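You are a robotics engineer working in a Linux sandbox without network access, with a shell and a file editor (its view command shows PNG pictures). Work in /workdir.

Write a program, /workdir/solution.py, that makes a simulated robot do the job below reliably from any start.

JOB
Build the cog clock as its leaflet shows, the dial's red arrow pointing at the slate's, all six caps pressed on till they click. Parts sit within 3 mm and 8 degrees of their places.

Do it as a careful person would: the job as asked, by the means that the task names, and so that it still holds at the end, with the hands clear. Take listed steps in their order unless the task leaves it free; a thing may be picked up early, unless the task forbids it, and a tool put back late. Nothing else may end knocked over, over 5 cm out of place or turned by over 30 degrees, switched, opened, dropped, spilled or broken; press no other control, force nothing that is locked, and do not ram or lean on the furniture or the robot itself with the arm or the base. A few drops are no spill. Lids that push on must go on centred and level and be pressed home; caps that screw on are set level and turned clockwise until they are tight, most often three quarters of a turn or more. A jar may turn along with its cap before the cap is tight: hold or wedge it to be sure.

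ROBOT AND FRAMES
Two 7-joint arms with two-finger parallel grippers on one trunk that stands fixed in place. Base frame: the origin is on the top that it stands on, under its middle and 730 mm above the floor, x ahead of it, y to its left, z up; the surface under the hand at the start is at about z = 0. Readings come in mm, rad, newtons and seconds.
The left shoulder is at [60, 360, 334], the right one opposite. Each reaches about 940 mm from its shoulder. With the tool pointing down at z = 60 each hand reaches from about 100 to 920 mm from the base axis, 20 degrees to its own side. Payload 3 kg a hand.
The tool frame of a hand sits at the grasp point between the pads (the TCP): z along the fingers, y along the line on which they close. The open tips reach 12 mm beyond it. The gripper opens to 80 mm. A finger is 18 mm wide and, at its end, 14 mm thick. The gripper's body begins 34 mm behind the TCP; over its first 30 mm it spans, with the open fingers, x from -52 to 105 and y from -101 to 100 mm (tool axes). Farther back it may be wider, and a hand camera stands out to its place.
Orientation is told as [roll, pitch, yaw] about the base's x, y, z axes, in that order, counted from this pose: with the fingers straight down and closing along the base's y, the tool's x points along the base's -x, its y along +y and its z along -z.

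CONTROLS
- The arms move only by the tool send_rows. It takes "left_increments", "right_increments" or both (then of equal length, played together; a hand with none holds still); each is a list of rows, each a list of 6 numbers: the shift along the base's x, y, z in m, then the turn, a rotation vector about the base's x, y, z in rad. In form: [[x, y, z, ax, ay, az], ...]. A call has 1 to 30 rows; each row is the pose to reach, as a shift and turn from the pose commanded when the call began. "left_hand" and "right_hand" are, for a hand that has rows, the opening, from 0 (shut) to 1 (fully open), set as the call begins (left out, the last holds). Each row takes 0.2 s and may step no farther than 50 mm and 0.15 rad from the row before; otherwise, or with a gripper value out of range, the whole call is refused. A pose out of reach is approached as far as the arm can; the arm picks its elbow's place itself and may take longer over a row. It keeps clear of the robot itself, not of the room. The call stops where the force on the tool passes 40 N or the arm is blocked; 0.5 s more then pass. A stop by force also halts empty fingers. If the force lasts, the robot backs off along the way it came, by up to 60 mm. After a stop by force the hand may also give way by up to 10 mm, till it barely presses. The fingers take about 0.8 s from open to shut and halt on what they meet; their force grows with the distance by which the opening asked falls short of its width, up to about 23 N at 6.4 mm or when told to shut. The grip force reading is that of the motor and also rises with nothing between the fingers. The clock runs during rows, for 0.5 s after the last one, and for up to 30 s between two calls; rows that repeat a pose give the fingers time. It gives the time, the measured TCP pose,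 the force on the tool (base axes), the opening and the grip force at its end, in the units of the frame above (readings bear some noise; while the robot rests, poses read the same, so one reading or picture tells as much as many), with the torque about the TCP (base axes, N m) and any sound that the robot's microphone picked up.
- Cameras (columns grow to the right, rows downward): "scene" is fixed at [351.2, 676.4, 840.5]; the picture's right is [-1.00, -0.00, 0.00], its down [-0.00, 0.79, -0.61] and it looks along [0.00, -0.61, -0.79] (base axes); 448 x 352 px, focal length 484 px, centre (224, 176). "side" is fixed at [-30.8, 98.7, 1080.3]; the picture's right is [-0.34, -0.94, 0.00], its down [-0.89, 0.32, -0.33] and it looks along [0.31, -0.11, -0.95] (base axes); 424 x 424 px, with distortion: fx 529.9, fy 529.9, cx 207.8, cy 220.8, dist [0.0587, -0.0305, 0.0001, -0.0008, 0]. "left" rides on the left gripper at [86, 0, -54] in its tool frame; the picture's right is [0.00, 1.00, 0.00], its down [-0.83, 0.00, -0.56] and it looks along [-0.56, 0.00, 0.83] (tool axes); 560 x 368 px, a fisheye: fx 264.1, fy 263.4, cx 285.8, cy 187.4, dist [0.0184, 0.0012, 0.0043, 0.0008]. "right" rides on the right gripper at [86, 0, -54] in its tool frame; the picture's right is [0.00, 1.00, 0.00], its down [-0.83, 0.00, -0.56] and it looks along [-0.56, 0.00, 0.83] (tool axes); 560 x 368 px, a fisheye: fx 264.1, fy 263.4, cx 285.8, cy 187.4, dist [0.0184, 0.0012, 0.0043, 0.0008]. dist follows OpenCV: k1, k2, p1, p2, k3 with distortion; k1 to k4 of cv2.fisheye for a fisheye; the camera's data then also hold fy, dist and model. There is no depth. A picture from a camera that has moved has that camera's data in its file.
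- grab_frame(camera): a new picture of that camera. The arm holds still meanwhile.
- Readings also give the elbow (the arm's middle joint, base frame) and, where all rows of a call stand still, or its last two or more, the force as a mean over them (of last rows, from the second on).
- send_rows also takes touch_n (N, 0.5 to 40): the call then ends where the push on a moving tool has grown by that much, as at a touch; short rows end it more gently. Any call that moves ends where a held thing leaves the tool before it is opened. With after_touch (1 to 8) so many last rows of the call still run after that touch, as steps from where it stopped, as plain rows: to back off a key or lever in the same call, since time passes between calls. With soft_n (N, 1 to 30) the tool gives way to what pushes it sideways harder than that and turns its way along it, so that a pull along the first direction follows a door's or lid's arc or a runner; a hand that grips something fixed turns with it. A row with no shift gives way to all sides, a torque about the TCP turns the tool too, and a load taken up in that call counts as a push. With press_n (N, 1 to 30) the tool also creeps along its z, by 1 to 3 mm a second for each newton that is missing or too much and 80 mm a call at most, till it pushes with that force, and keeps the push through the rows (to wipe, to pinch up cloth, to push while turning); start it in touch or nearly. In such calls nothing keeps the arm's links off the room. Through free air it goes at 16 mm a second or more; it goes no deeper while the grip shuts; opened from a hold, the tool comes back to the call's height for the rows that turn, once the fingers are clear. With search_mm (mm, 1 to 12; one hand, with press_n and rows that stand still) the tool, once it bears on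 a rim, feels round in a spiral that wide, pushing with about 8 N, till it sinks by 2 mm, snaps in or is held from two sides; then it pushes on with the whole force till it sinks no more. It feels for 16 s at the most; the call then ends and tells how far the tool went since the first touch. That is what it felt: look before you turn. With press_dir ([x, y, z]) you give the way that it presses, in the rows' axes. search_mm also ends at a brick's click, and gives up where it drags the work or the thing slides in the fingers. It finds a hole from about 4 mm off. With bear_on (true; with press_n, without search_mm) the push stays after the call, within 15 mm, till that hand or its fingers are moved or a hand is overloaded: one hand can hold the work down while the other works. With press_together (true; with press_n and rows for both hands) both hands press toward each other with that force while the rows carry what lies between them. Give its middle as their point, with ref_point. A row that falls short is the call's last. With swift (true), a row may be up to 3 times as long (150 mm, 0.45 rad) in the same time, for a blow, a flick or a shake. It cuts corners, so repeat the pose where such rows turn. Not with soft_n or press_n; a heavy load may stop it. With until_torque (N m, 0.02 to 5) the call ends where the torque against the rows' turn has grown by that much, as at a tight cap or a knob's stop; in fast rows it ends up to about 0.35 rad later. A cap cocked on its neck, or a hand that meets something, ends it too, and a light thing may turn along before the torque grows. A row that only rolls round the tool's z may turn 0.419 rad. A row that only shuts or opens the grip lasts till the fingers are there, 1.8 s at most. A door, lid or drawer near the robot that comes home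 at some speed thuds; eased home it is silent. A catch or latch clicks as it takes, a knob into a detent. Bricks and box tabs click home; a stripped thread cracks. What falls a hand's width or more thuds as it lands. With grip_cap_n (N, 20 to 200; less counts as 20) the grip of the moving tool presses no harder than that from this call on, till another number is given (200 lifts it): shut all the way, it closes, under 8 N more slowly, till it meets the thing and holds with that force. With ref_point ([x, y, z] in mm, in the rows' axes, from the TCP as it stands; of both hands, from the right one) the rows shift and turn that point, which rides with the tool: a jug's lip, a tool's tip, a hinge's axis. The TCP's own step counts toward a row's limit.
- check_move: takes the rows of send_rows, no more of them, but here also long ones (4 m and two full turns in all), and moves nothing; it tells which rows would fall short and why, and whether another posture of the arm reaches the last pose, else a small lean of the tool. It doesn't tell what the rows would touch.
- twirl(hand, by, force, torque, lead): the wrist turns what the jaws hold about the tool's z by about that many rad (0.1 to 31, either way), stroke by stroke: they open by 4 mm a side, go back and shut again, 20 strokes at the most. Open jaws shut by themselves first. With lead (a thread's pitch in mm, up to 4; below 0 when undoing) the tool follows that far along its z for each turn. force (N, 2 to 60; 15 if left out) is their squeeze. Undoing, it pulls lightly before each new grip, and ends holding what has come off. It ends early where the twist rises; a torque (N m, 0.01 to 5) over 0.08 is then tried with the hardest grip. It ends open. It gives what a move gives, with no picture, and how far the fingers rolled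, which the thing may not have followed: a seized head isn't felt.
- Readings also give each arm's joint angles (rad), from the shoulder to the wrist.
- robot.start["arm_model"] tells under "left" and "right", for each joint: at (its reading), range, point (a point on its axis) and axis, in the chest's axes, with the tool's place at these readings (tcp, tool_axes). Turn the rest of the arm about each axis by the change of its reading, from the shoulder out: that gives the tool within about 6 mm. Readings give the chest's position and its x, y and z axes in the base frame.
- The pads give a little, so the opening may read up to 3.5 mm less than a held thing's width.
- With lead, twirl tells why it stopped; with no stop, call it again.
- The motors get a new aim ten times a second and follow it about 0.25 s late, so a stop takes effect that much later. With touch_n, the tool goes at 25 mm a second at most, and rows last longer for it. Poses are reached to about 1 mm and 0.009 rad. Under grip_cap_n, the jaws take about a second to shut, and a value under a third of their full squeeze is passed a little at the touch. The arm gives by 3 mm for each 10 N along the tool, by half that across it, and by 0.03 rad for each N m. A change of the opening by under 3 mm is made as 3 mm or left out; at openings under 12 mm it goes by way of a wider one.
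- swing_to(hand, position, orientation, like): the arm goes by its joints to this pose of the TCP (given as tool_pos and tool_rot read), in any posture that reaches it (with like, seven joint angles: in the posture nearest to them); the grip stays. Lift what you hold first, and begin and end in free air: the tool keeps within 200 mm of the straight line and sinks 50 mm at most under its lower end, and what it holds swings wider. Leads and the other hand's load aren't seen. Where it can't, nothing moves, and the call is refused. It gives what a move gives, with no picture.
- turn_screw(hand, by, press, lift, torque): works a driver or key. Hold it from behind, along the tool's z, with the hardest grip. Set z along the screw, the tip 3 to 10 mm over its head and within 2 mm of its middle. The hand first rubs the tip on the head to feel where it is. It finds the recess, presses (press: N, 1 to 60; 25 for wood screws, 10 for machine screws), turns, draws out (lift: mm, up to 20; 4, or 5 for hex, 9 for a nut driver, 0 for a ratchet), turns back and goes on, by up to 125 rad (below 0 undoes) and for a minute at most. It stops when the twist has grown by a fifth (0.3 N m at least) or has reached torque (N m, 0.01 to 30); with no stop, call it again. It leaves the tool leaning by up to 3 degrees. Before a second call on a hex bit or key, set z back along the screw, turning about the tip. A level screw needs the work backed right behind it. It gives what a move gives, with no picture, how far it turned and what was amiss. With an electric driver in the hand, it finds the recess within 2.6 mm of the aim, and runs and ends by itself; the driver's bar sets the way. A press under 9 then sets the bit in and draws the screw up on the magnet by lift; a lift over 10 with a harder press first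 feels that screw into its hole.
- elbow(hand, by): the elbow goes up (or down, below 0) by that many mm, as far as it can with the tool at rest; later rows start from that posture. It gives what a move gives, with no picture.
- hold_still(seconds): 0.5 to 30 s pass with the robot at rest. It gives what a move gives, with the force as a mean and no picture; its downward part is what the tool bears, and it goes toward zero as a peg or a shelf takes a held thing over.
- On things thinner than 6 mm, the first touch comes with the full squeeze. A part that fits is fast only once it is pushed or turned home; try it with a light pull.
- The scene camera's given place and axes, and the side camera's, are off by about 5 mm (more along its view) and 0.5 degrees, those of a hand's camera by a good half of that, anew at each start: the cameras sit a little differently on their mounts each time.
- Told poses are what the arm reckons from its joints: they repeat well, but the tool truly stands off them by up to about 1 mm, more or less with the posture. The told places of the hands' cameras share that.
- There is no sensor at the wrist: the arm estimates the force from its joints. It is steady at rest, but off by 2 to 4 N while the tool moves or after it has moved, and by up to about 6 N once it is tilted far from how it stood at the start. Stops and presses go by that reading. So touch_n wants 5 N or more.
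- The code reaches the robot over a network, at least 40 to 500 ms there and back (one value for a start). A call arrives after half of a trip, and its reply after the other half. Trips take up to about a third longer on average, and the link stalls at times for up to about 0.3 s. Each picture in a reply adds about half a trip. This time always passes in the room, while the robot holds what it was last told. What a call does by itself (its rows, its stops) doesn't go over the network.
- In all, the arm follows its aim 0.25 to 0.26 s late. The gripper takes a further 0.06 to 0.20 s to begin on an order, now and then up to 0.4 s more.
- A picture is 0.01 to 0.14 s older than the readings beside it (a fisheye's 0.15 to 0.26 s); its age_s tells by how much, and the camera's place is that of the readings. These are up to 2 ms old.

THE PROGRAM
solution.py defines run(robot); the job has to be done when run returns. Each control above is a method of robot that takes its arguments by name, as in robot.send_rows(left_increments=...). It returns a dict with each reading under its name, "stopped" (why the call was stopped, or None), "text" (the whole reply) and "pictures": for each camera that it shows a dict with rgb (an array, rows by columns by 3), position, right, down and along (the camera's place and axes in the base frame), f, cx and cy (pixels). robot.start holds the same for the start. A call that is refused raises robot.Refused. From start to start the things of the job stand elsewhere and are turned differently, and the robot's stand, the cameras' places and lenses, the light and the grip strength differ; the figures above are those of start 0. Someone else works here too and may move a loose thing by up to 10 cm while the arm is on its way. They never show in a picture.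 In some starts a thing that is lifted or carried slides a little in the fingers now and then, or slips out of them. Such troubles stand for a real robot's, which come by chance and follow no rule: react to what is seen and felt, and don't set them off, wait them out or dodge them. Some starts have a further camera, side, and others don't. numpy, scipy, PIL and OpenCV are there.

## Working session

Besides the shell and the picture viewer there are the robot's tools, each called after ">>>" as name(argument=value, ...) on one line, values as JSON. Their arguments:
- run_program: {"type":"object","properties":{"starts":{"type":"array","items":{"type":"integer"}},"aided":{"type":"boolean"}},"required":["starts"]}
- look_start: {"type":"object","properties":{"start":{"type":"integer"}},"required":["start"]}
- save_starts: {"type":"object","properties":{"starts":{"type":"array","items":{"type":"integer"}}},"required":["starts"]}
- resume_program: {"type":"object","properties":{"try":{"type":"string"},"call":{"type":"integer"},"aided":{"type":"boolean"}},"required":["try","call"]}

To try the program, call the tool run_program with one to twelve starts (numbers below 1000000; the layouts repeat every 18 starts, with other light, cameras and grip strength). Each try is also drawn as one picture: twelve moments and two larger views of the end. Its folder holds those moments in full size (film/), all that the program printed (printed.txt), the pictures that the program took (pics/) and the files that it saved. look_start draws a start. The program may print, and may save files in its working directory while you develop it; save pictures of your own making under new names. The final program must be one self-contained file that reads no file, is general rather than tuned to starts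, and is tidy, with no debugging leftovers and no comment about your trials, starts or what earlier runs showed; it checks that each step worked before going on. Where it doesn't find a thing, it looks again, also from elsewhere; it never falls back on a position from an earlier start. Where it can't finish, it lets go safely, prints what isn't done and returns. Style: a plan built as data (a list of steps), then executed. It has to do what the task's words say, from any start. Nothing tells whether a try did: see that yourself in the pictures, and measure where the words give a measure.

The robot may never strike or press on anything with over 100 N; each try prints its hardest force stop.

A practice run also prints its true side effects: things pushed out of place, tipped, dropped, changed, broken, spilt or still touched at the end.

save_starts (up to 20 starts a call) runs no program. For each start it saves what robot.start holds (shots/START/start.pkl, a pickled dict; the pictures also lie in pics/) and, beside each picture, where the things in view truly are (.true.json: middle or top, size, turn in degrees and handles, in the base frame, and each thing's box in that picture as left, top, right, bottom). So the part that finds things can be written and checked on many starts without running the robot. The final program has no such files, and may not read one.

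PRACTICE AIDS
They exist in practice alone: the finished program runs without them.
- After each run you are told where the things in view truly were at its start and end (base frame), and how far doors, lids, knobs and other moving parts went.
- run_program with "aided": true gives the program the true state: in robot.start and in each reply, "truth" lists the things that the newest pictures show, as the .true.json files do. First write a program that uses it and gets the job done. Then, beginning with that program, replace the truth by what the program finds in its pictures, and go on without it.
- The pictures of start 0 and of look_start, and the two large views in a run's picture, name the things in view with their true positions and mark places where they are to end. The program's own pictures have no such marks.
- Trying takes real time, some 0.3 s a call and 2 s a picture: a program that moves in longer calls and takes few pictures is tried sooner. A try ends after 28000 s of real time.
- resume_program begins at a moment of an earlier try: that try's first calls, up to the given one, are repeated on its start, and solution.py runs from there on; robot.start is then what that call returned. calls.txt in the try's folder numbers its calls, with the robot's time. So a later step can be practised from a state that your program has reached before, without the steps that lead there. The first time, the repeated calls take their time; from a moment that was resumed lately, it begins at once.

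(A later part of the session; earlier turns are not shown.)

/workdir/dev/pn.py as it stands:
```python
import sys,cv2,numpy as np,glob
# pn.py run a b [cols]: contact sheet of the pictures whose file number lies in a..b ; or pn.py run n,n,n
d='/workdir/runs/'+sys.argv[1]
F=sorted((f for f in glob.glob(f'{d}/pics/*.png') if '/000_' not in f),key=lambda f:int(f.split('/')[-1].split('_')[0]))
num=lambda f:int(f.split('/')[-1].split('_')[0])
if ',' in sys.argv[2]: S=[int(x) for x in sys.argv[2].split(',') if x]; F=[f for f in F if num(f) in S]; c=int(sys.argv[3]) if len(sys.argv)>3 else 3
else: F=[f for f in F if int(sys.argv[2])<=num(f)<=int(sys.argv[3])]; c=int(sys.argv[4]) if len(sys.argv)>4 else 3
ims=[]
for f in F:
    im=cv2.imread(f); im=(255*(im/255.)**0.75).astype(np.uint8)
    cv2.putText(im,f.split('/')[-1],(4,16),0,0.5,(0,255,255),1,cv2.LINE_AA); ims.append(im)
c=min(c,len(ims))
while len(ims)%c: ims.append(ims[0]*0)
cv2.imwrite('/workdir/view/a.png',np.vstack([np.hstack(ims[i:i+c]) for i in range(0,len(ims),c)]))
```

View /workdir/view/a.png

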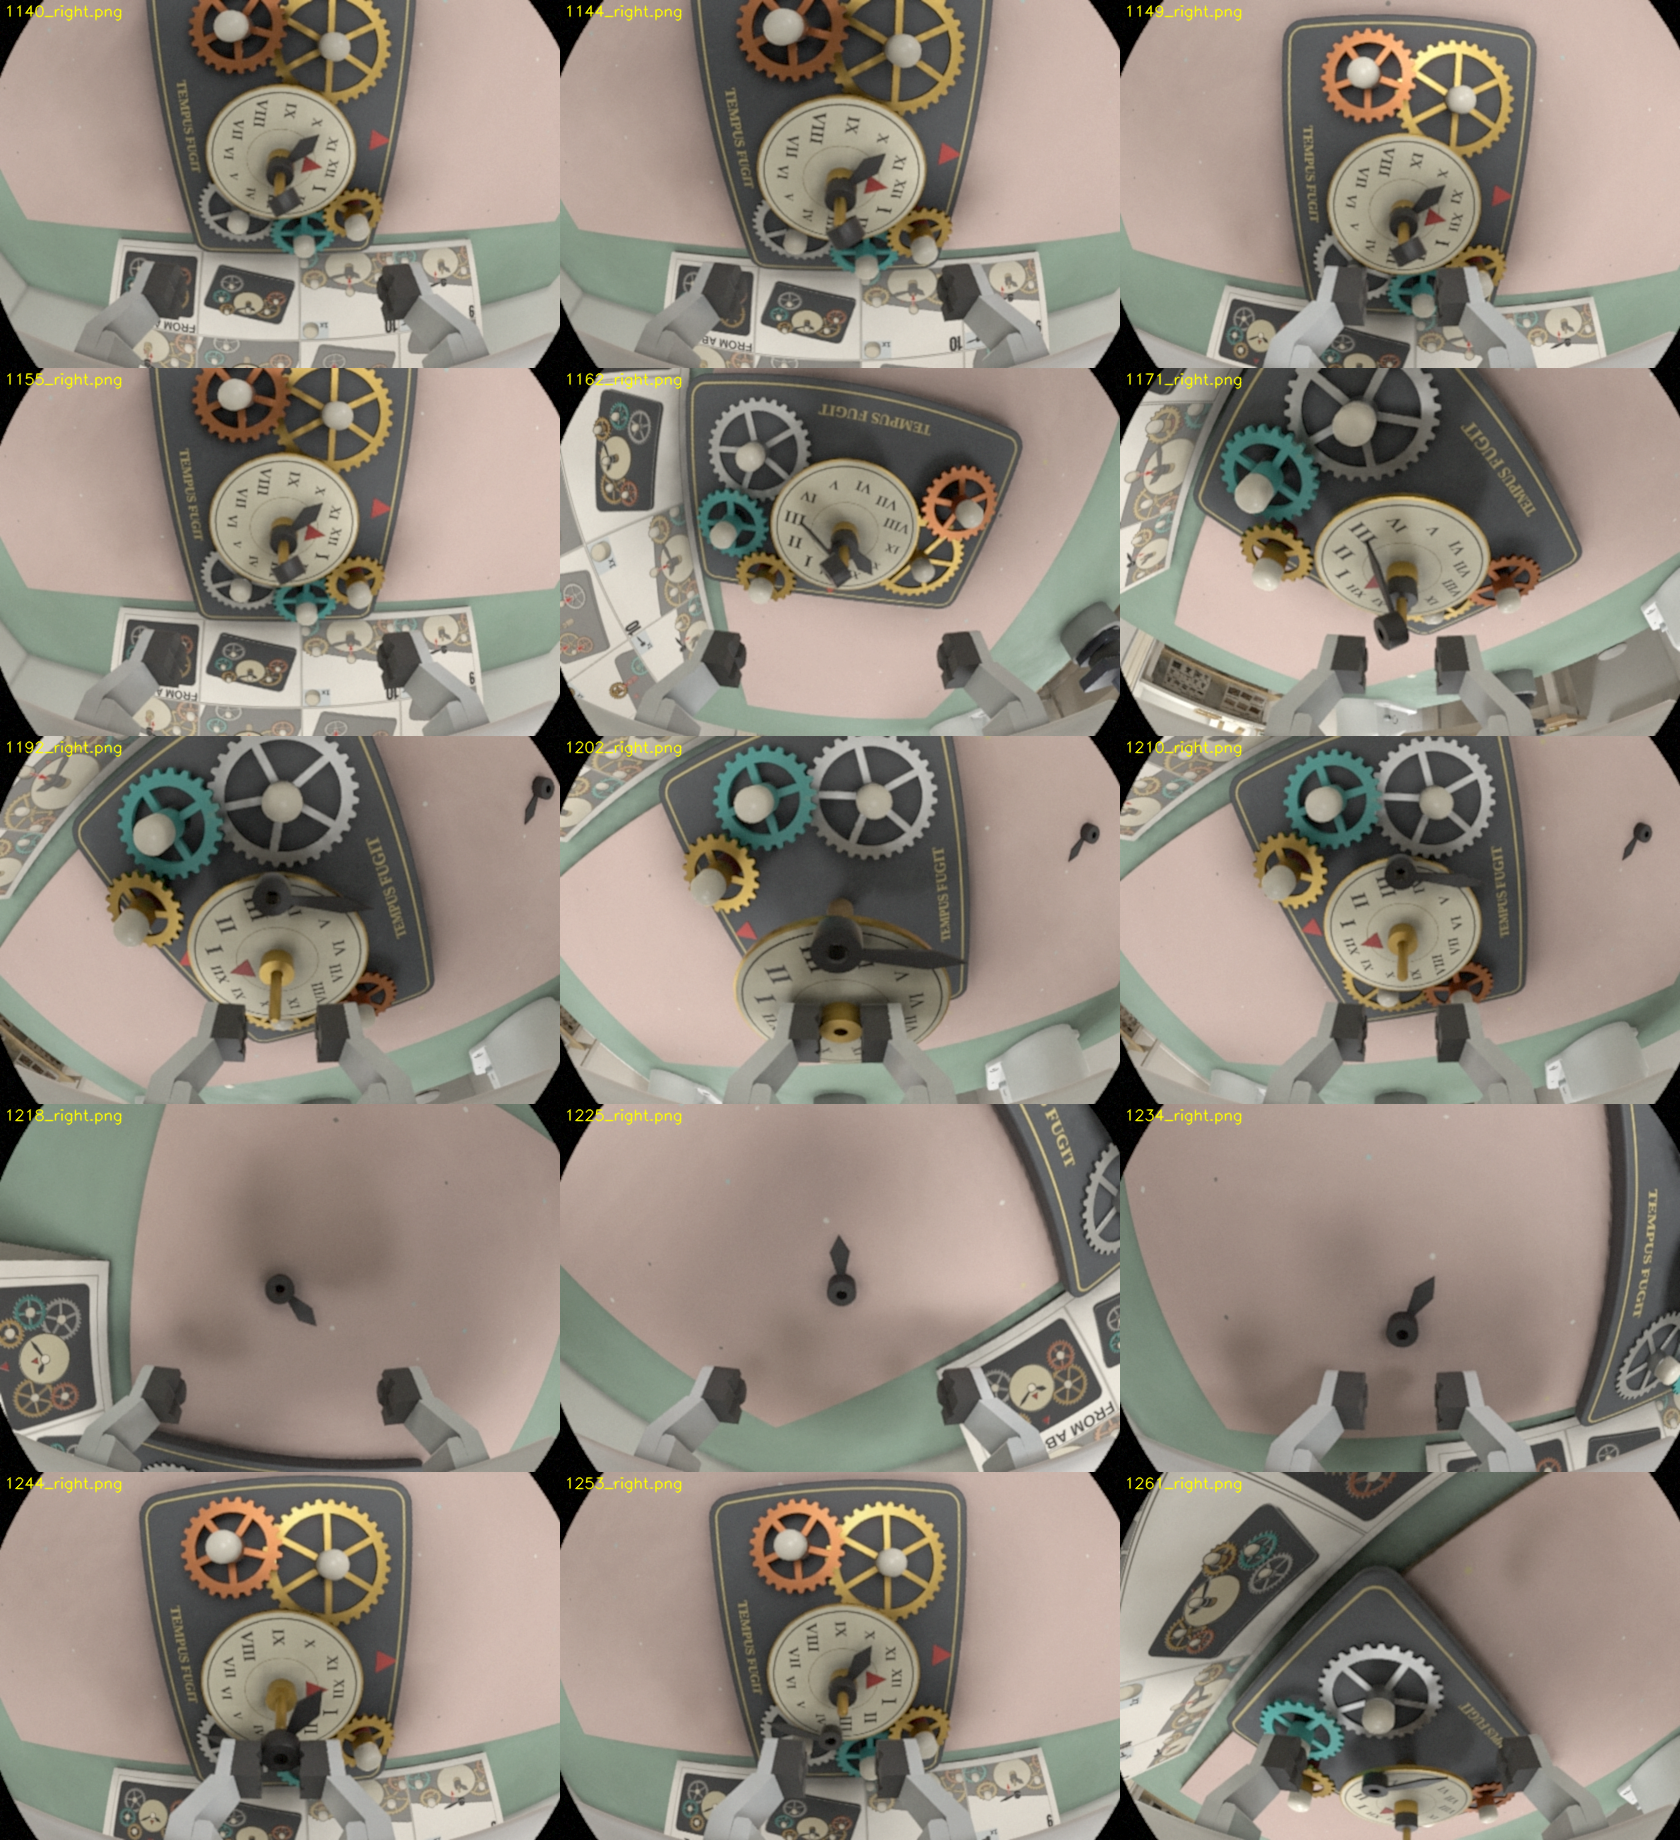

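```bash
cd /workdir; python dev/pn.py 066_start1428 1012 1130; sed -n 1040,1090p runs/066_start1428/calls.txt | tr '\n' ';'
```

```text
1040 1416.2 s check_move;1041 1417.8 s send_rows;1042 1419.4 s send_rows;1043 1420.6 s send_rows;1044 1420.7 s grab_frame;1045 1420.8 s check_move;1046 1421.8 s send_rows;1047 1424.2 s send_rows;1048 1425.6 s send_rows;1049 1427.0 s send_rows;1050 1427.3 s check_move;1051 1428.3 s send_rows;1052 1434.5 s send_rows;1053 1436.1 s send_rows;1054 1436.2 s grab_frame;1055 1437.5 s send_rows;1056 1440.8 s send_rows;1057 1443.5 s send_rows;1058 1445.0 s send_rows;1059 1446.0 s send_rows;1060 1448.6 s send_rows;1061 1450.6 s send_rows;1062 1452.0 s send_rows;1063 1452.0 s grab_frame;1064 1452.7 s check_move;1065 1453.9 s send_rows;1066 1457.4 s swing_to;1067 1457.5 s check_move;1068 1459.4 s swing_to;1069 1461.1 s swing_to;1070 1461.3 s check_move;1071 1462.6 s swing_to;1072 1462.7 s check_move;1073 1463.9 s send_rows;1074 1465.5 s send_rows;1075 1467.1 s send_rows;1076 1467.2 s grab_frame;1077 1468.3 s check_move;1078 1469.3 s send_rows;1079 1470.7 s send_rows;1080 1470.8 s grab_frame;1081 1476.1 s send_rows;1082 1476.2 s check_move;1083 1477.8 s send_rows;1084 1479.0 s send_rows;1085 1479.0 s grab_frame;1086 1480.3 s send_rows;1087 1480.6 s check_move;1088 1482.2 s send_rows;1089 1484.0 s send_rows;1090 1484.1 s grab_frame;
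```

View /workdir/view/a.png

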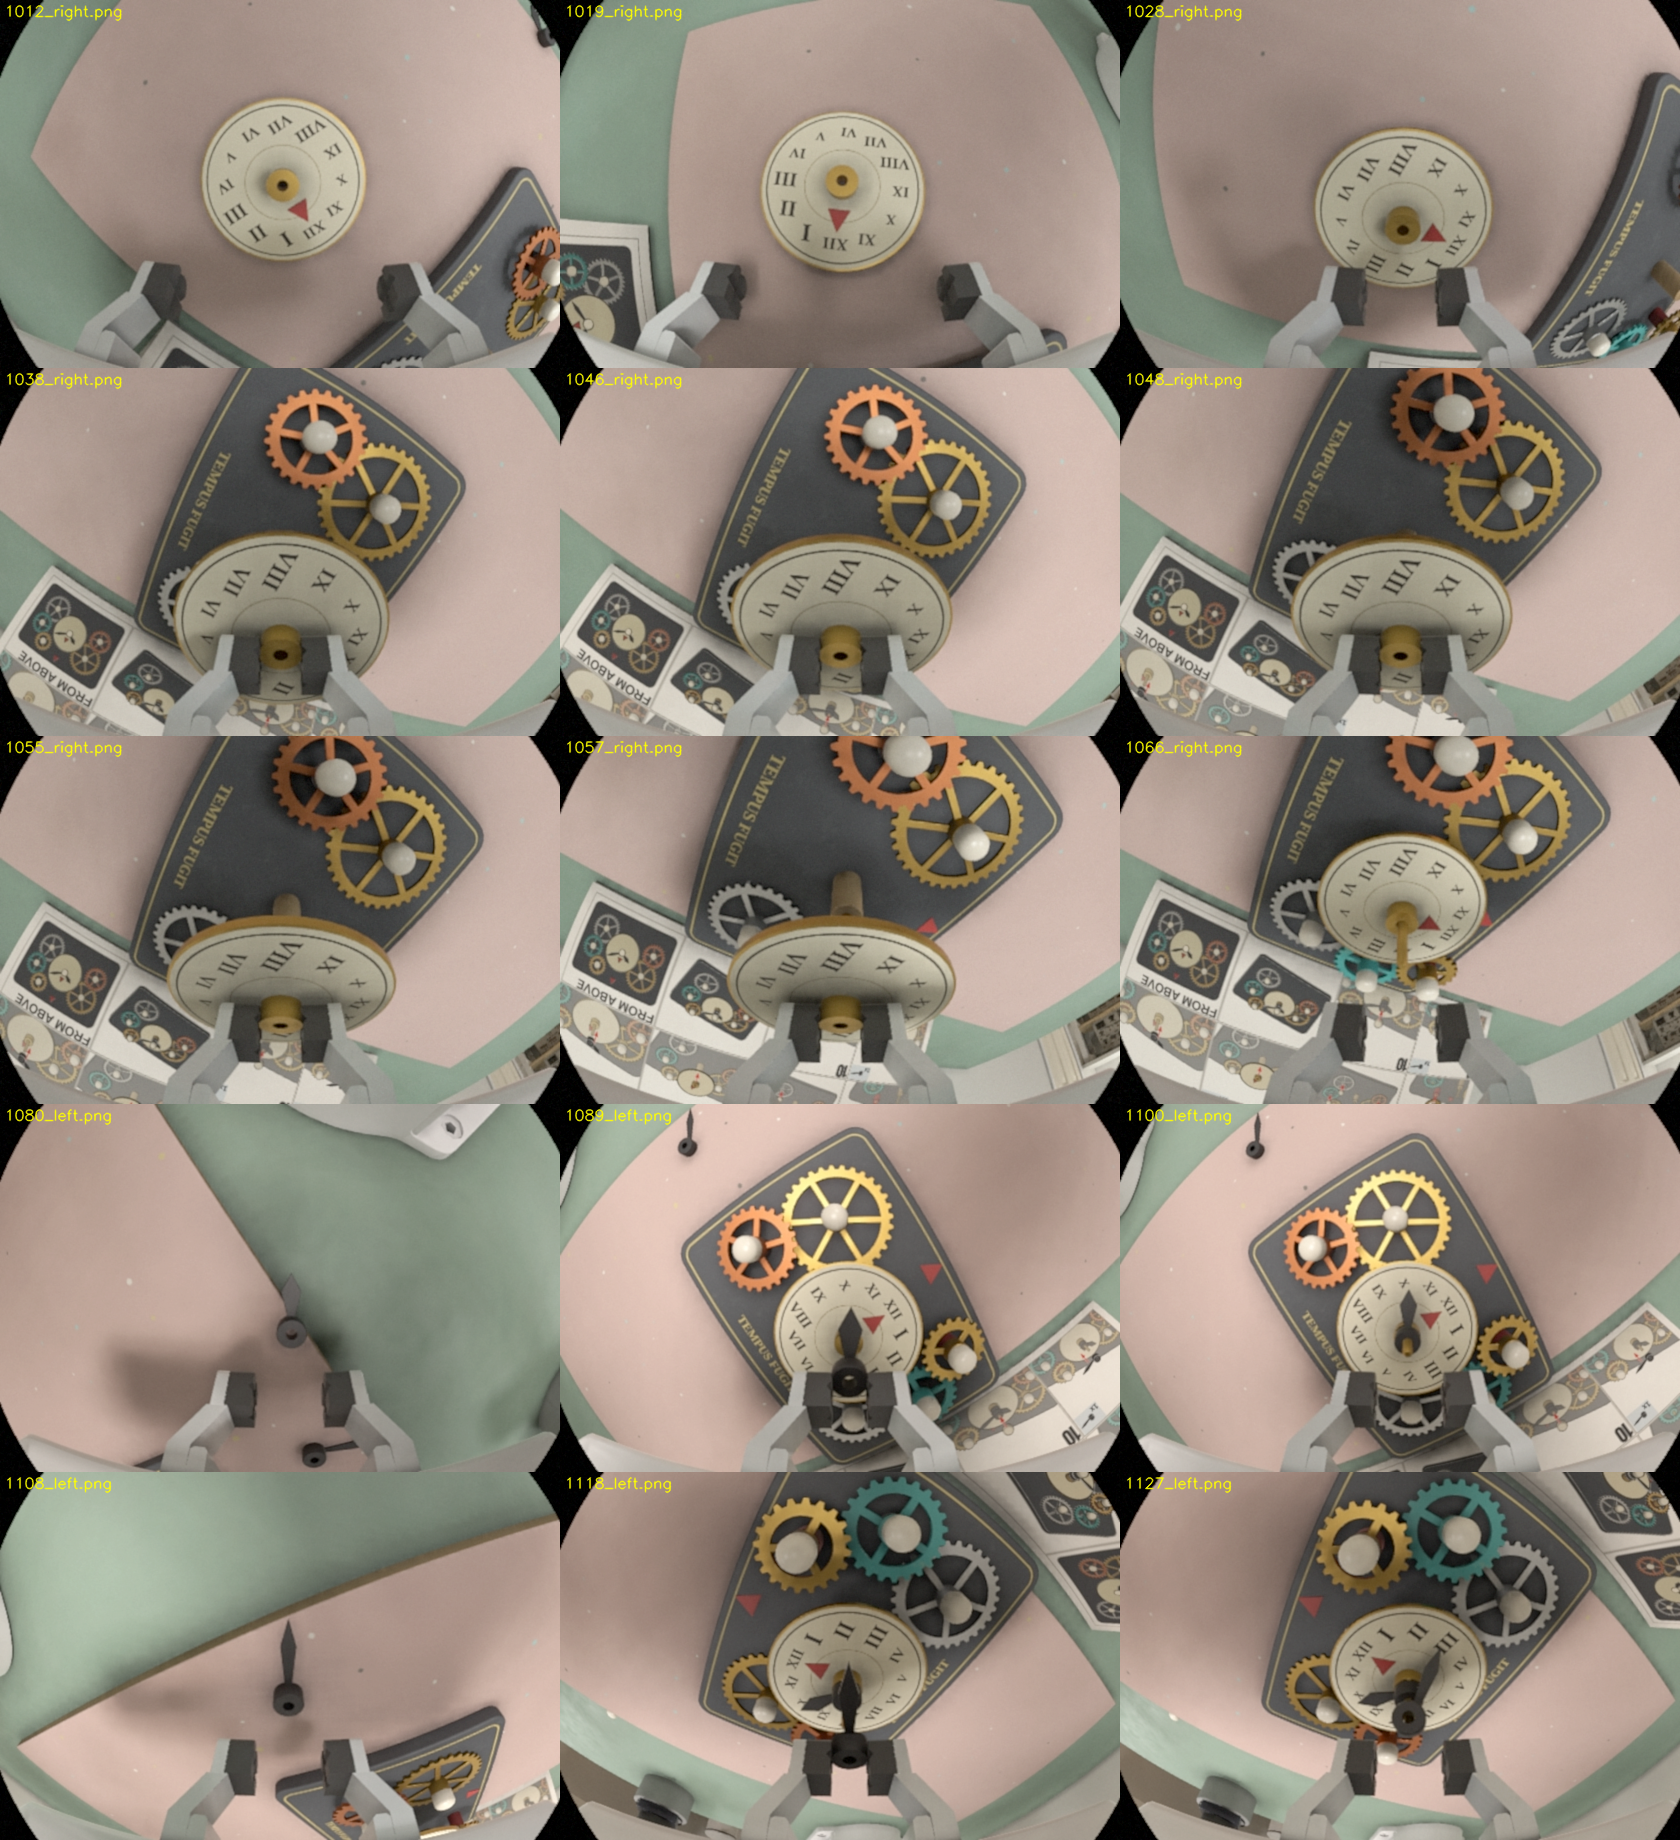

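View /workdir/runs/066_start1485/film.png

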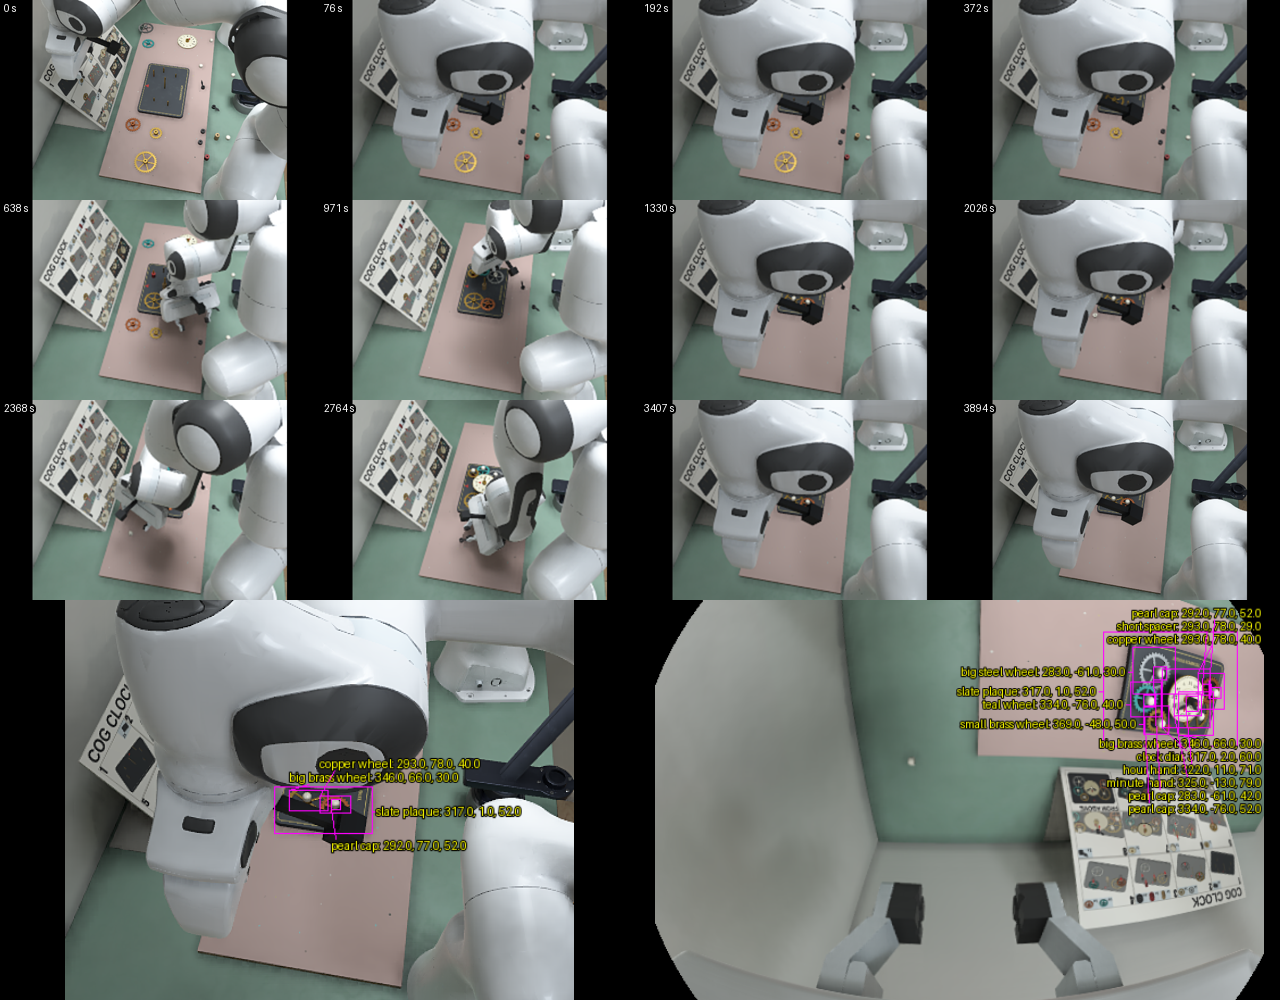

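```bash
cd /workdir; ls runs/066_start1485/pics | grep png | sort -n | sed 's/.png//; s/_left/L/; s/_right/R/' | tr '\n' ' '; cat dev/src/50_scene.py
```

```text
000L 000R 000_scene 000_side 009L 013L 017L 020L 029R 032R 036R 039R 043R 051R 059R 072L 076L 080L 085L 096R 102R 106R 110R 115R 121R 127R 138L 144L 157R 165R 175R 187R 194R 202R 213R 226L 233L 248R 259R 266R 274R 285R 298L 305L 320R 329R 339R 352L 359L 375R 399L 406L 411L 421L 431L 439L 446L 454L 461L 468L 476L 490R 502R 512R 525L 532L 546R 557R 566R 575R 582R 589R 594R 605R 612R 619R 628R 641L 648L 657L 668L 675L 679L 686L 700R 710R 720R 728R 736R 750L 760L 767L 787R 790R 804L 815L 821L 838L 841L 857R 867R 874R 882R 901R 903R 929L 952L 960L 969L 979L 987L 1009R 1016R 1026R 1039R 1046R 1057R 1070R 1077R 1087R 1100R 1108R 1115R 1122R 1166R 1173R 1274L 1280L 1285L 1289L 1293L 1302R 1306R 1310R 1314R 1318R 1324R 1329R 1341L 1346L 1354L 1362L 1374L 1409L 1413L 1422L 1439L 1446L 1458R 1465R 1476R 1489R 1496R 1506R 1519R 1526R 1534R 1541R 1596R 1603R 1657R 1673L 1677L 1681L 1685L 1695R 1700R 1704R 1708R 1712R 1717R 1722R 1733L 1739L 1747L 1754L 1763L 1784L 1791L 1800L 1821L 1828L 1837L 1847L 1854L 1876R 1883R 1897L 1917R 1924R 1938L 1948L 1955L 1963L 1970L 1977L 1984L 1994L 2009L 2016L 2026L 2040L 2047L 2057L 2077L 2080L 2090L 2110L 2113L 2122L 2143L 2146L 2155L 2165L 2174L 2183L 2193L 2202L 2214R 2221R 2231R 2246R 2249R 2254R 2279R 2286R 2295R 2312R 2319R 2328R 2344R 2351R 2361R 2375R 2382R 2391R 2405R 2412R 2421R 2434R 2441R 2450R 2464R 2471R 2477R 2491R 2498R 2503R 2517R 2524R 2529R 2543R 2550R 2555R 2569R 2576R 2585R 2599R 2607R 2616R 2630R 2637R 2646R 2660R 2667R 2677R 2691R 2698R 2707R 2720R 2727R 2737R 2751R 2758R 2767R 2781R 2788R 2797R # ---------------------------------------------------------------- finding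 things

LEAFLET_LEAN, LEAFLET_TOP = 63.0, 270.0
POST = [(solid, Pose()) for solid in [Shape().prism(circle(52, 12), 0, 60).solids[0],
                                      Solid.box([-130, -34, 60], [78, 34, 145]), Solid.box([-28, -28, 60], [28, 28, 600])]]
PEDESTALS = [(Shape().prism(outline, 0, top).solids[0], Pose([60, y, 0])) for y in (360, -360) for outline, top in [
    (circle(70, 12), 420), ([(-160, -62), (5, -94), (25, -60), (25, 60), (5, 94), (-160, 62)], 22),
    ([(-150, -58), (0, -70), (0, 70), (-150, 58)], 120)]]
ROBOT_BLOCKERS = POST + PEDESTALS


class Grid:
    """A level raster of cells about a pose."""

    def __init__(self, frame, low, high, cell):
        self.frame, self.cell = frame, cell
        self.xs, self.ys = (np.arange(a, b, cell) for a, b in zip(low, high))
        self.points = frame @ np.dstack([*np.meshgrid(self.xs, self.ys, indexing="ij"), np.zeros((len(self.xs), len(self.ys)))])

    def at_height(self, z):
        return self.points * [1, 1, 0] + np.multiply.outer(z, Z)

    def near(self, point, radius):
        return level_distance(self.points, point) < radius


def rectified(view, points):
    """The tint and light that a view shows at points, and a weight that grows with its sharpness there."""
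    pixels, offset = view.project(points), view.pose.pos - points
    sharpness = np.maximum(2e4 * offset[..., 2] / np.linalg.norm(offset, axis=-1) ** 3, 0)
    seen = (sample(np.float32(view.unhidden()), pixels) > 0.99) & view.in_frame(pixels)
    return sample(np.float32(np.dstack([view.tint, view.light])), pixels), seen * sharpness ** 4


def blend(layers):
    """The weighted mean of layers of values; 0 where none has weight."""
    total = sum(weight for _, weight in layers)[..., None] + 1e-20
    return sum(np.atleast_3d(values) * weight[..., None] for values, weight in layers) / total


def standing_out(colours, usable, step):
    """How each cell differs from those around it. Edges that run along the raster, as the board's do, don't count."""
    known, contrasts = np.where(usable[..., None], colours, np.float32(np.nan)), []
    for axis in (0, 1):
        row = np.sort(np.stack([np.roll(known, k * step, axis) for k in range(-5, 6)], axis=-1))
        middle = np.maximum(np.isfinite(row).sum(axis=-1, keepdims=True) - 1, 0) // 2
        change = np.nan_to_num(known - np.take_along_axis(row, middle, -1)[..., 0])
        contrasts.append(np.dstack([change[..., :2] / 0.085, change[..., 2] / np.where(change[..., 2] > 0, 0.25, 0.7)]))
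    first = np.linalg.norm(contrasts[0], axis=2) < np.linalg.norm(contrasts[1], axis=2)
    return np.clip(np.where(first[..., None], *contrasts), -3, 3)


def rim_match(kind, tint, usable, cell):
    """For each cell of a raster: how well the rim of a wheel or dial around it shows, with none of its colour beyond."""
    size = int(55 / cell)
    r = cell * np.hypot(*np.ogrid[-size:size + 1, -size:size + 1]) - kind.reach
    ring, halo = np.abs(r + 5) < 2, np.abs(r - 5) < 2
    kernel = np.float32(ring / ring.sum() - 0.8 * halo / halo.sum())
    return np.max([cv2.filter2D(np.float32(usable * colour.likeness(tint)), -1, kernel) for colour in kind.faces], axis=0)


def arrow_redness(slate, views):
    """How red the views show the reddest spot about where the arrow of a slate at this pose would be."""
    points = Grid(slate, (-14, 58), (15, 80), 1.0).points
    return cv2.blur(np.float32(blend([rectified(view, points) for view in views])[..., 0]), (5, 5)).max()


def largest(mask):
    _, labels, stats, _ = cv2.connectedComponentsWithStats(np.uint8(mask))
    return labels == 1 + stats[1:, cv2.CC_STAT_AREA].argmax() if len(stats) > 1 else mask


def rectangle_distance(pose, half, points):
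    """How far points lie outside a level rectangle; below 0 inside it."""
    beyond = np.abs((pose.inv @ points)[..., :2]) - half
    return np.linalg.norm(np.maximum(beyond, 0), axis=-1) + np.minimum(beyond.max(axis=-1), 0)


@dataclass(eq=False)
class Spot:
    """Something that has not been seen from close by: the kinds that it may be, the room it takes, and how far off it may lie."""
    kinds: list
    middle: np.ndarray
    hull: np.ndarray
    weight: float
    spread: int = 10


@dataclass(eq=False)
class Part:
    """A part whose kind and pose are known."""
    kind: Kind
    pose: Pose
    weight = 1.0

    @property
    def kinds(self):
        return [self.kind]

    @property
    def middle(self):
        return self.pose @ self.kind.core

    @property
    def hull(self):
        return self.pose @ self.kind.hull

    @property
    def overturned(self):
        """Whether it is a wheel or dial that stands on its hub."""
        return self.kind in DISCS and self.pose.tilt > 90

    def carried(self, by):
        return Part(self.kind, by @ self.pose)

    def head_up(self):
        """A spacer is alike at both ends, so the upper one counts as its head."""
        flipped = self.kind.family == "spacer" and self.pose.tilt > 90
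        return Part(self.kind, self.pose.turned(turn(self.pose.rot[:, 0], 180), self.middle)) if flipped else self


class Scene:
    """What is known of the board, the slate, the surroundings and the parts."""

    def __init__(self, views):
        self.loose, self.seated, self.slate, self.stale = [], [], None, False
        self.find_board(views)
        self.find_surroundings(views)

    @property
    def built(self):
        return [part.carried(self.slate) for part in self.seated]

    def pins_near(self, point, radius):
        """The tops of the pins that stand within the radius of a point, as seen from above."""
        return [top for top in self.slate @ list(PINS.values()) if level_distance(top, point) < radius]

    def ledge(self, top):
        """Where a part would come to rest on the pin that has this top."""
        parts = [*self.built, *(thing for thing in self.loose if isinstance(thing, Part))]
        heights = [part.hull[:, 2].max() for part in parts if level_distance(part.middle, top) < 4]
        return [*top[:2], max(heights, default=SLATE_TOP)]

    def stack(self, pin):
        """The parts that are seated on a pin, from the bottom up."""
        return [part for part in self.seated if level_distance(part.pose.pos, PINS[pin]) < 1]

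    def unseated(self, kinds):
        return [kind for kind in kinds if sum(part.kind is kind for part in self.seated) < kind.count]

    def find_board(self, views):
        grid = Grid(Pose(), (-100, -800), (800, 800), 2.5)
        layers = [rectified(view, grid.at_height(BOARD_TOP)) for view in views]
        share = blend([(np.linalg.norm(colours[..., :2], axis=2) < 0.09, weight) for colours, weight in layers])
        mask = largest(cv2.morphologyEx(np.uint8(share[..., 0] > 0.5), cv2.MORPH_OPEN, np.ones((7, 7))))
        if mask.sum() * grid.cell ** 2 < 5e4:
            raise Trouble("the board is not in sight")
        centre, size, degrees = cv2.minAreaRect(np.float32(grid.points[mask][:, :2]))
        self.board, self.board_half = Pose([*centre, BOARD_TOP], turn(Z, wrap(degrees, 90))), np.sort(size) / 2
        for axis, sign in [(0, -1), (0, 1), (1, -1), (1, 1)] * 2:
            self.fit_board_side(views, axis, sign)
        beside = (self.board_distance(grid.points) > 15) & (self.board_distance(grid.points) < 70)
        self.table_tint = np.median(blend(layers)[beside & (sum(weight for _, weight in layers) > 0)][:, :2], axis=0)

    def fit_board_side(self, views, axis, sign):
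        out, side = sign * np.eye(3)[axis], Shape(6.0)
        middle, along = out * self.board_half[axis], np.eye(3)[1 - axis] * self.board_half[1 - axis]
        side.edge(middle - along, middle + along, Z, out, Shape.SMOOTH)
        ways = freedom([10 * self.board.rot @ out], [2 * Z][axis:])
        moved = self.board.inv @ Fit(side, self.board, views, ways, ROBOT_BLOCKERS).refine(6, 4, 3).pose
        outward = (moved @ middle - middle) @ out
        self.board = self.board @ Pose(out * outward / 2, turn(Z, moved.yaw / 2))
        self.board_half[axis] += outward / 2

    def find_surroundings(self, views):
        """Measures how far the table reaches to each side, and where the leaflet stands behind the board."""
        grid = Grid(self.board, (-520, -760), (420, 760), 3.0)
        table = np.zeros(grid.points.shape[:2], bool)
        for view in views:
            green = (np.linalg.norm(view.tint - self.table_tint, axis=2) < 0.08) & view.unhidden()
            pixels = view.project(grid.at_height(0))
            table |= (sample(np.float32(green), pixels) > 0.9) & view.in_frame(pixels)
        table = cv2.morphologyEx(np.uint8(table), cv2.MORPH_OPEN, np.ones((3, 3))) > 0
        across = grid.ys[table[np.abs(grid.xs) < self.board_half[0]].mean(axis=0) > 0.3]
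        along = grid.xs[table[:, np.abs(grid.ys) < self.board_half[1]].mean(axis=1) > 0.15]
        self.table_low, self.table_high = np.array([along.min(), across.min()]), np.array([along.max(), across.max()])
        behind = grid.xs - self.board_half[0]
        hidden = table[(behind > 75) & (behind < 120)].mean(axis=0) < 0.2
        covered = largest(hidden[None] & (np.abs(grid.ys) < self.board_half[1] + 60))[0]
        feet = (table[:, covered] * np.where(behind < 75, grid.xs, 0)[:, None]).max(axis=0) + grid.cell
        slope, foot = siegelslopes(np.maximum(feet, self.board_half[0]), grid.ys[covered])
        self.leaflet = self.board @ Pose([foot, 0, -BOARD_TOP], turn(Z, -np.degrees(np.arctan(slope))))
        self.leaflet_span = grid.ys[covered].min(), grid.ys[covered].max()

    def board_distance(self, points):
        return rectangle_distance(self.board, self.board_half, points)

    def ground(self, points, margin=0.0):
        """The height of the table, the board, the slate or a seated wheel under points."""
        height = np.where(self.board_distance(points) < margin, BOARD_TOP, 0.0)
        if self.slate is not None:
            height[rectangle_distance(self.slate, SLATE_HALF, points) < margin] = SLATE_TOP
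        for kind, foot in [(part.kind, self.slate @ part.pose.pos) for part in self.seated if part.kind in DISCS]:
            over = level_distance(points, foot) < kind.reach + margin
            height[over] = np.maximum(height[over], foot[2] + DISC)
        return height

    def expect(self, part, spread=10):
        """Notes that a part should have come to rest under the place where it was last."""
        drop = Z * (self.ground(part.middle[None])[0] - part.hull[:, 2].min())
        self.loose.append(Spot([part.kind], part.middle + drop, part.hull + drop, 2.0, spread))

    def suspect(self, tips):
        """Notes, as spots of no weight, that something unseen may lie under each of the finger tips."""
        self.loose += [Spot(SMALL, tip - 6 * Z, tip - np.outer((0, 6), Z), 0.0, 14) for tip in tips]

    def blockers(self, places=None):
        """What may hide the edges of a part: the ground, the robot, and the seated parts or those at the given places."""
        found = [(Solid.box([*-self.board_half + 1, -BOARD_TOP], [*self.board_half - 1, -1]), self.board), *ROBOT_BLOCKERS]
        if self.slate is not None:
            found.append((Solid.box([*-SLATE_HALF + 3, -12], [*SLATE_HALF - 3, -1]), self.slate))
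        places = self.seated if places is None else places
        return found + [(solid, self.slate @ place.pose) for place in places for solid in place.kind.shape.solids]

    def find_slate(self, views):
        """Finds the slate anywhere on the board. Tells whether it was found."""
        grid = Grid(self.board, -self.board_half - 160, self.board_half + 160, 3.0)
        layers = [rectified(view, grid.at_height(SLATE_TOP)) for view in views]
        bluish = [(np.where((colours[..., 1] > 0.05) & (colours[..., 0] < -0.1), 1, -1), weight) for colours, weight in layers]
        image = np.float32(blend(bluish)[..., 0])
        patch, tries = Grid(Pose(), (-150, -150), (151, 151), grid.cell), []
        for degrees in range(0, 180, 3):
            distance = rectangle_distance(Pose(rot=turn(Z, degrees)), SLATE_HALF, patch.points)
            score = cv2.filter2D(image, -1, np.float32(-np.sign(distance) * (distance > -25) * (distance < 12)))
            tries.append((score.max(), degrees, grid.at_height(SLATE_TOP).reshape(-1, 3)[score.argmax()]))
        _, degrees, centre = max(tries, key=lambda t: t[0])
        poses = [Pose(centre, self.board.rot @ turn(Z, degrees + half)) for half in (0, 180)]
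        merits = [arrow_redness(pose, views) + (self.slate is not None and pose.near(self.slate, 300, 90)) for pose in poses]
        fit = Fit(SLATE, poses[np.argmax(merits)], views, FLAT, play=1).refine(8, 6, 4, 3, 3).judge()
        if fit.share > 0.28:
            self.slate = fit.pose
        return fit.share > 0.28

    def open_ground(self, points):
        """Which points lie on the table or the board, clear of the slate, the leaflet and the robot."""
        local, paper = (self.board.inv @ points)[..., :2], self.leaflet.inv @ points
        clear = np.all((local > self.table_low + 8) & (local < self.table_high - 8), axis=-1)
        beside = np.maximum(self.leaflet_span[0] - paper[..., 1], paper[..., 1] - self.leaflet_span[1])
        clear &= (paper[..., 0] < -3) | (beside > 10 + paper[..., 0])
        clear &= rectangle_distance(self.slate, SLATE_HALF, points) > 3
        for solid, pose in ROBOT_BLOCKERS:
            clear &= solid.distance(pose.inv @ points) > 2
        return clear

    def spots(self, views, grid):
        """Places in the grid where something lies, each with the kinds of part that it may be."""
        points = grid.at_height(self.ground(grid.points) + 5)
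        free, found = self.open_ground(points), []
        layers = [rectified(view, points) for view in views]
        tint = blend(layers)[..., :2]
        for kind in sorted(self.unseated(DISCS), key=lambda kind: -rim_match(kind, tint, free, grid.cell).max()):
            match = rim_match(kind, tint, free, grid.cell)
            centre = points.reshape(-1, 3)[match.argmax()]
            if match.max() > 0.3:
                found.append(Spot([kind], centre, kind.hull + centre - 5 * Z, 1.0))
                free &= ~grid.near(centre, kind.reach + 8)
        step = round(8 / grid.cell)
        contrast = blend([(standing_out(colours, free & (weight > 0), step), weight) for colours, weight in layers])
        strength = np.linalg.norm(contrast, axis=2) * free
        count, labels = cv2.connectedComponents(np.uint8(strength > 0.8))
        for label in range(1, count):
            blob = labels == label
            if blob.sum() * grid.cell ** 2 > 40 and strength[blob].max() > 1.1:
                core = blob & (strength >= np.median(strength[blob]))
                ruled_out = BLACK if contrast[core][:, 2].mean() > -0.3 else PEARL
                likeness = [kind.colour.likeness(tint[core]).mean() * (kind.colour is not ruled_out) for kind in SMALL]
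                if max(likeness) > 0.15:
                    kinds, cells = [kind for kind, like in zip(SMALL, likeness) if like > 0.7 * max(likeness)], points[blob]
                    hull = np.vstack([cells[::2] + Z * (z - 5) for z in np.arange(max(kind.height for kind in kinds), 0, -8)])
                    weight = max(likeness) * min(1, len(cells) * grid.cell ** 2 / 150)
                    found.append(Spot(kinds, points[core].mean(axis=0), hull, weight))
        return found
```

```bash
cd /workdir; python dev/pn.py 066_start1485 2214 2452 4; python - <<'EOF'
import cv2
im=cv2.imread('/workdir/view/a.png'); cv2.imwrite('/workdir/view/a.png',cv2.resize(im,None,fx=0.8,fy=0.8,interpolation=cv2.INTER_AREA))
EOF
```

```text
(no output)
```

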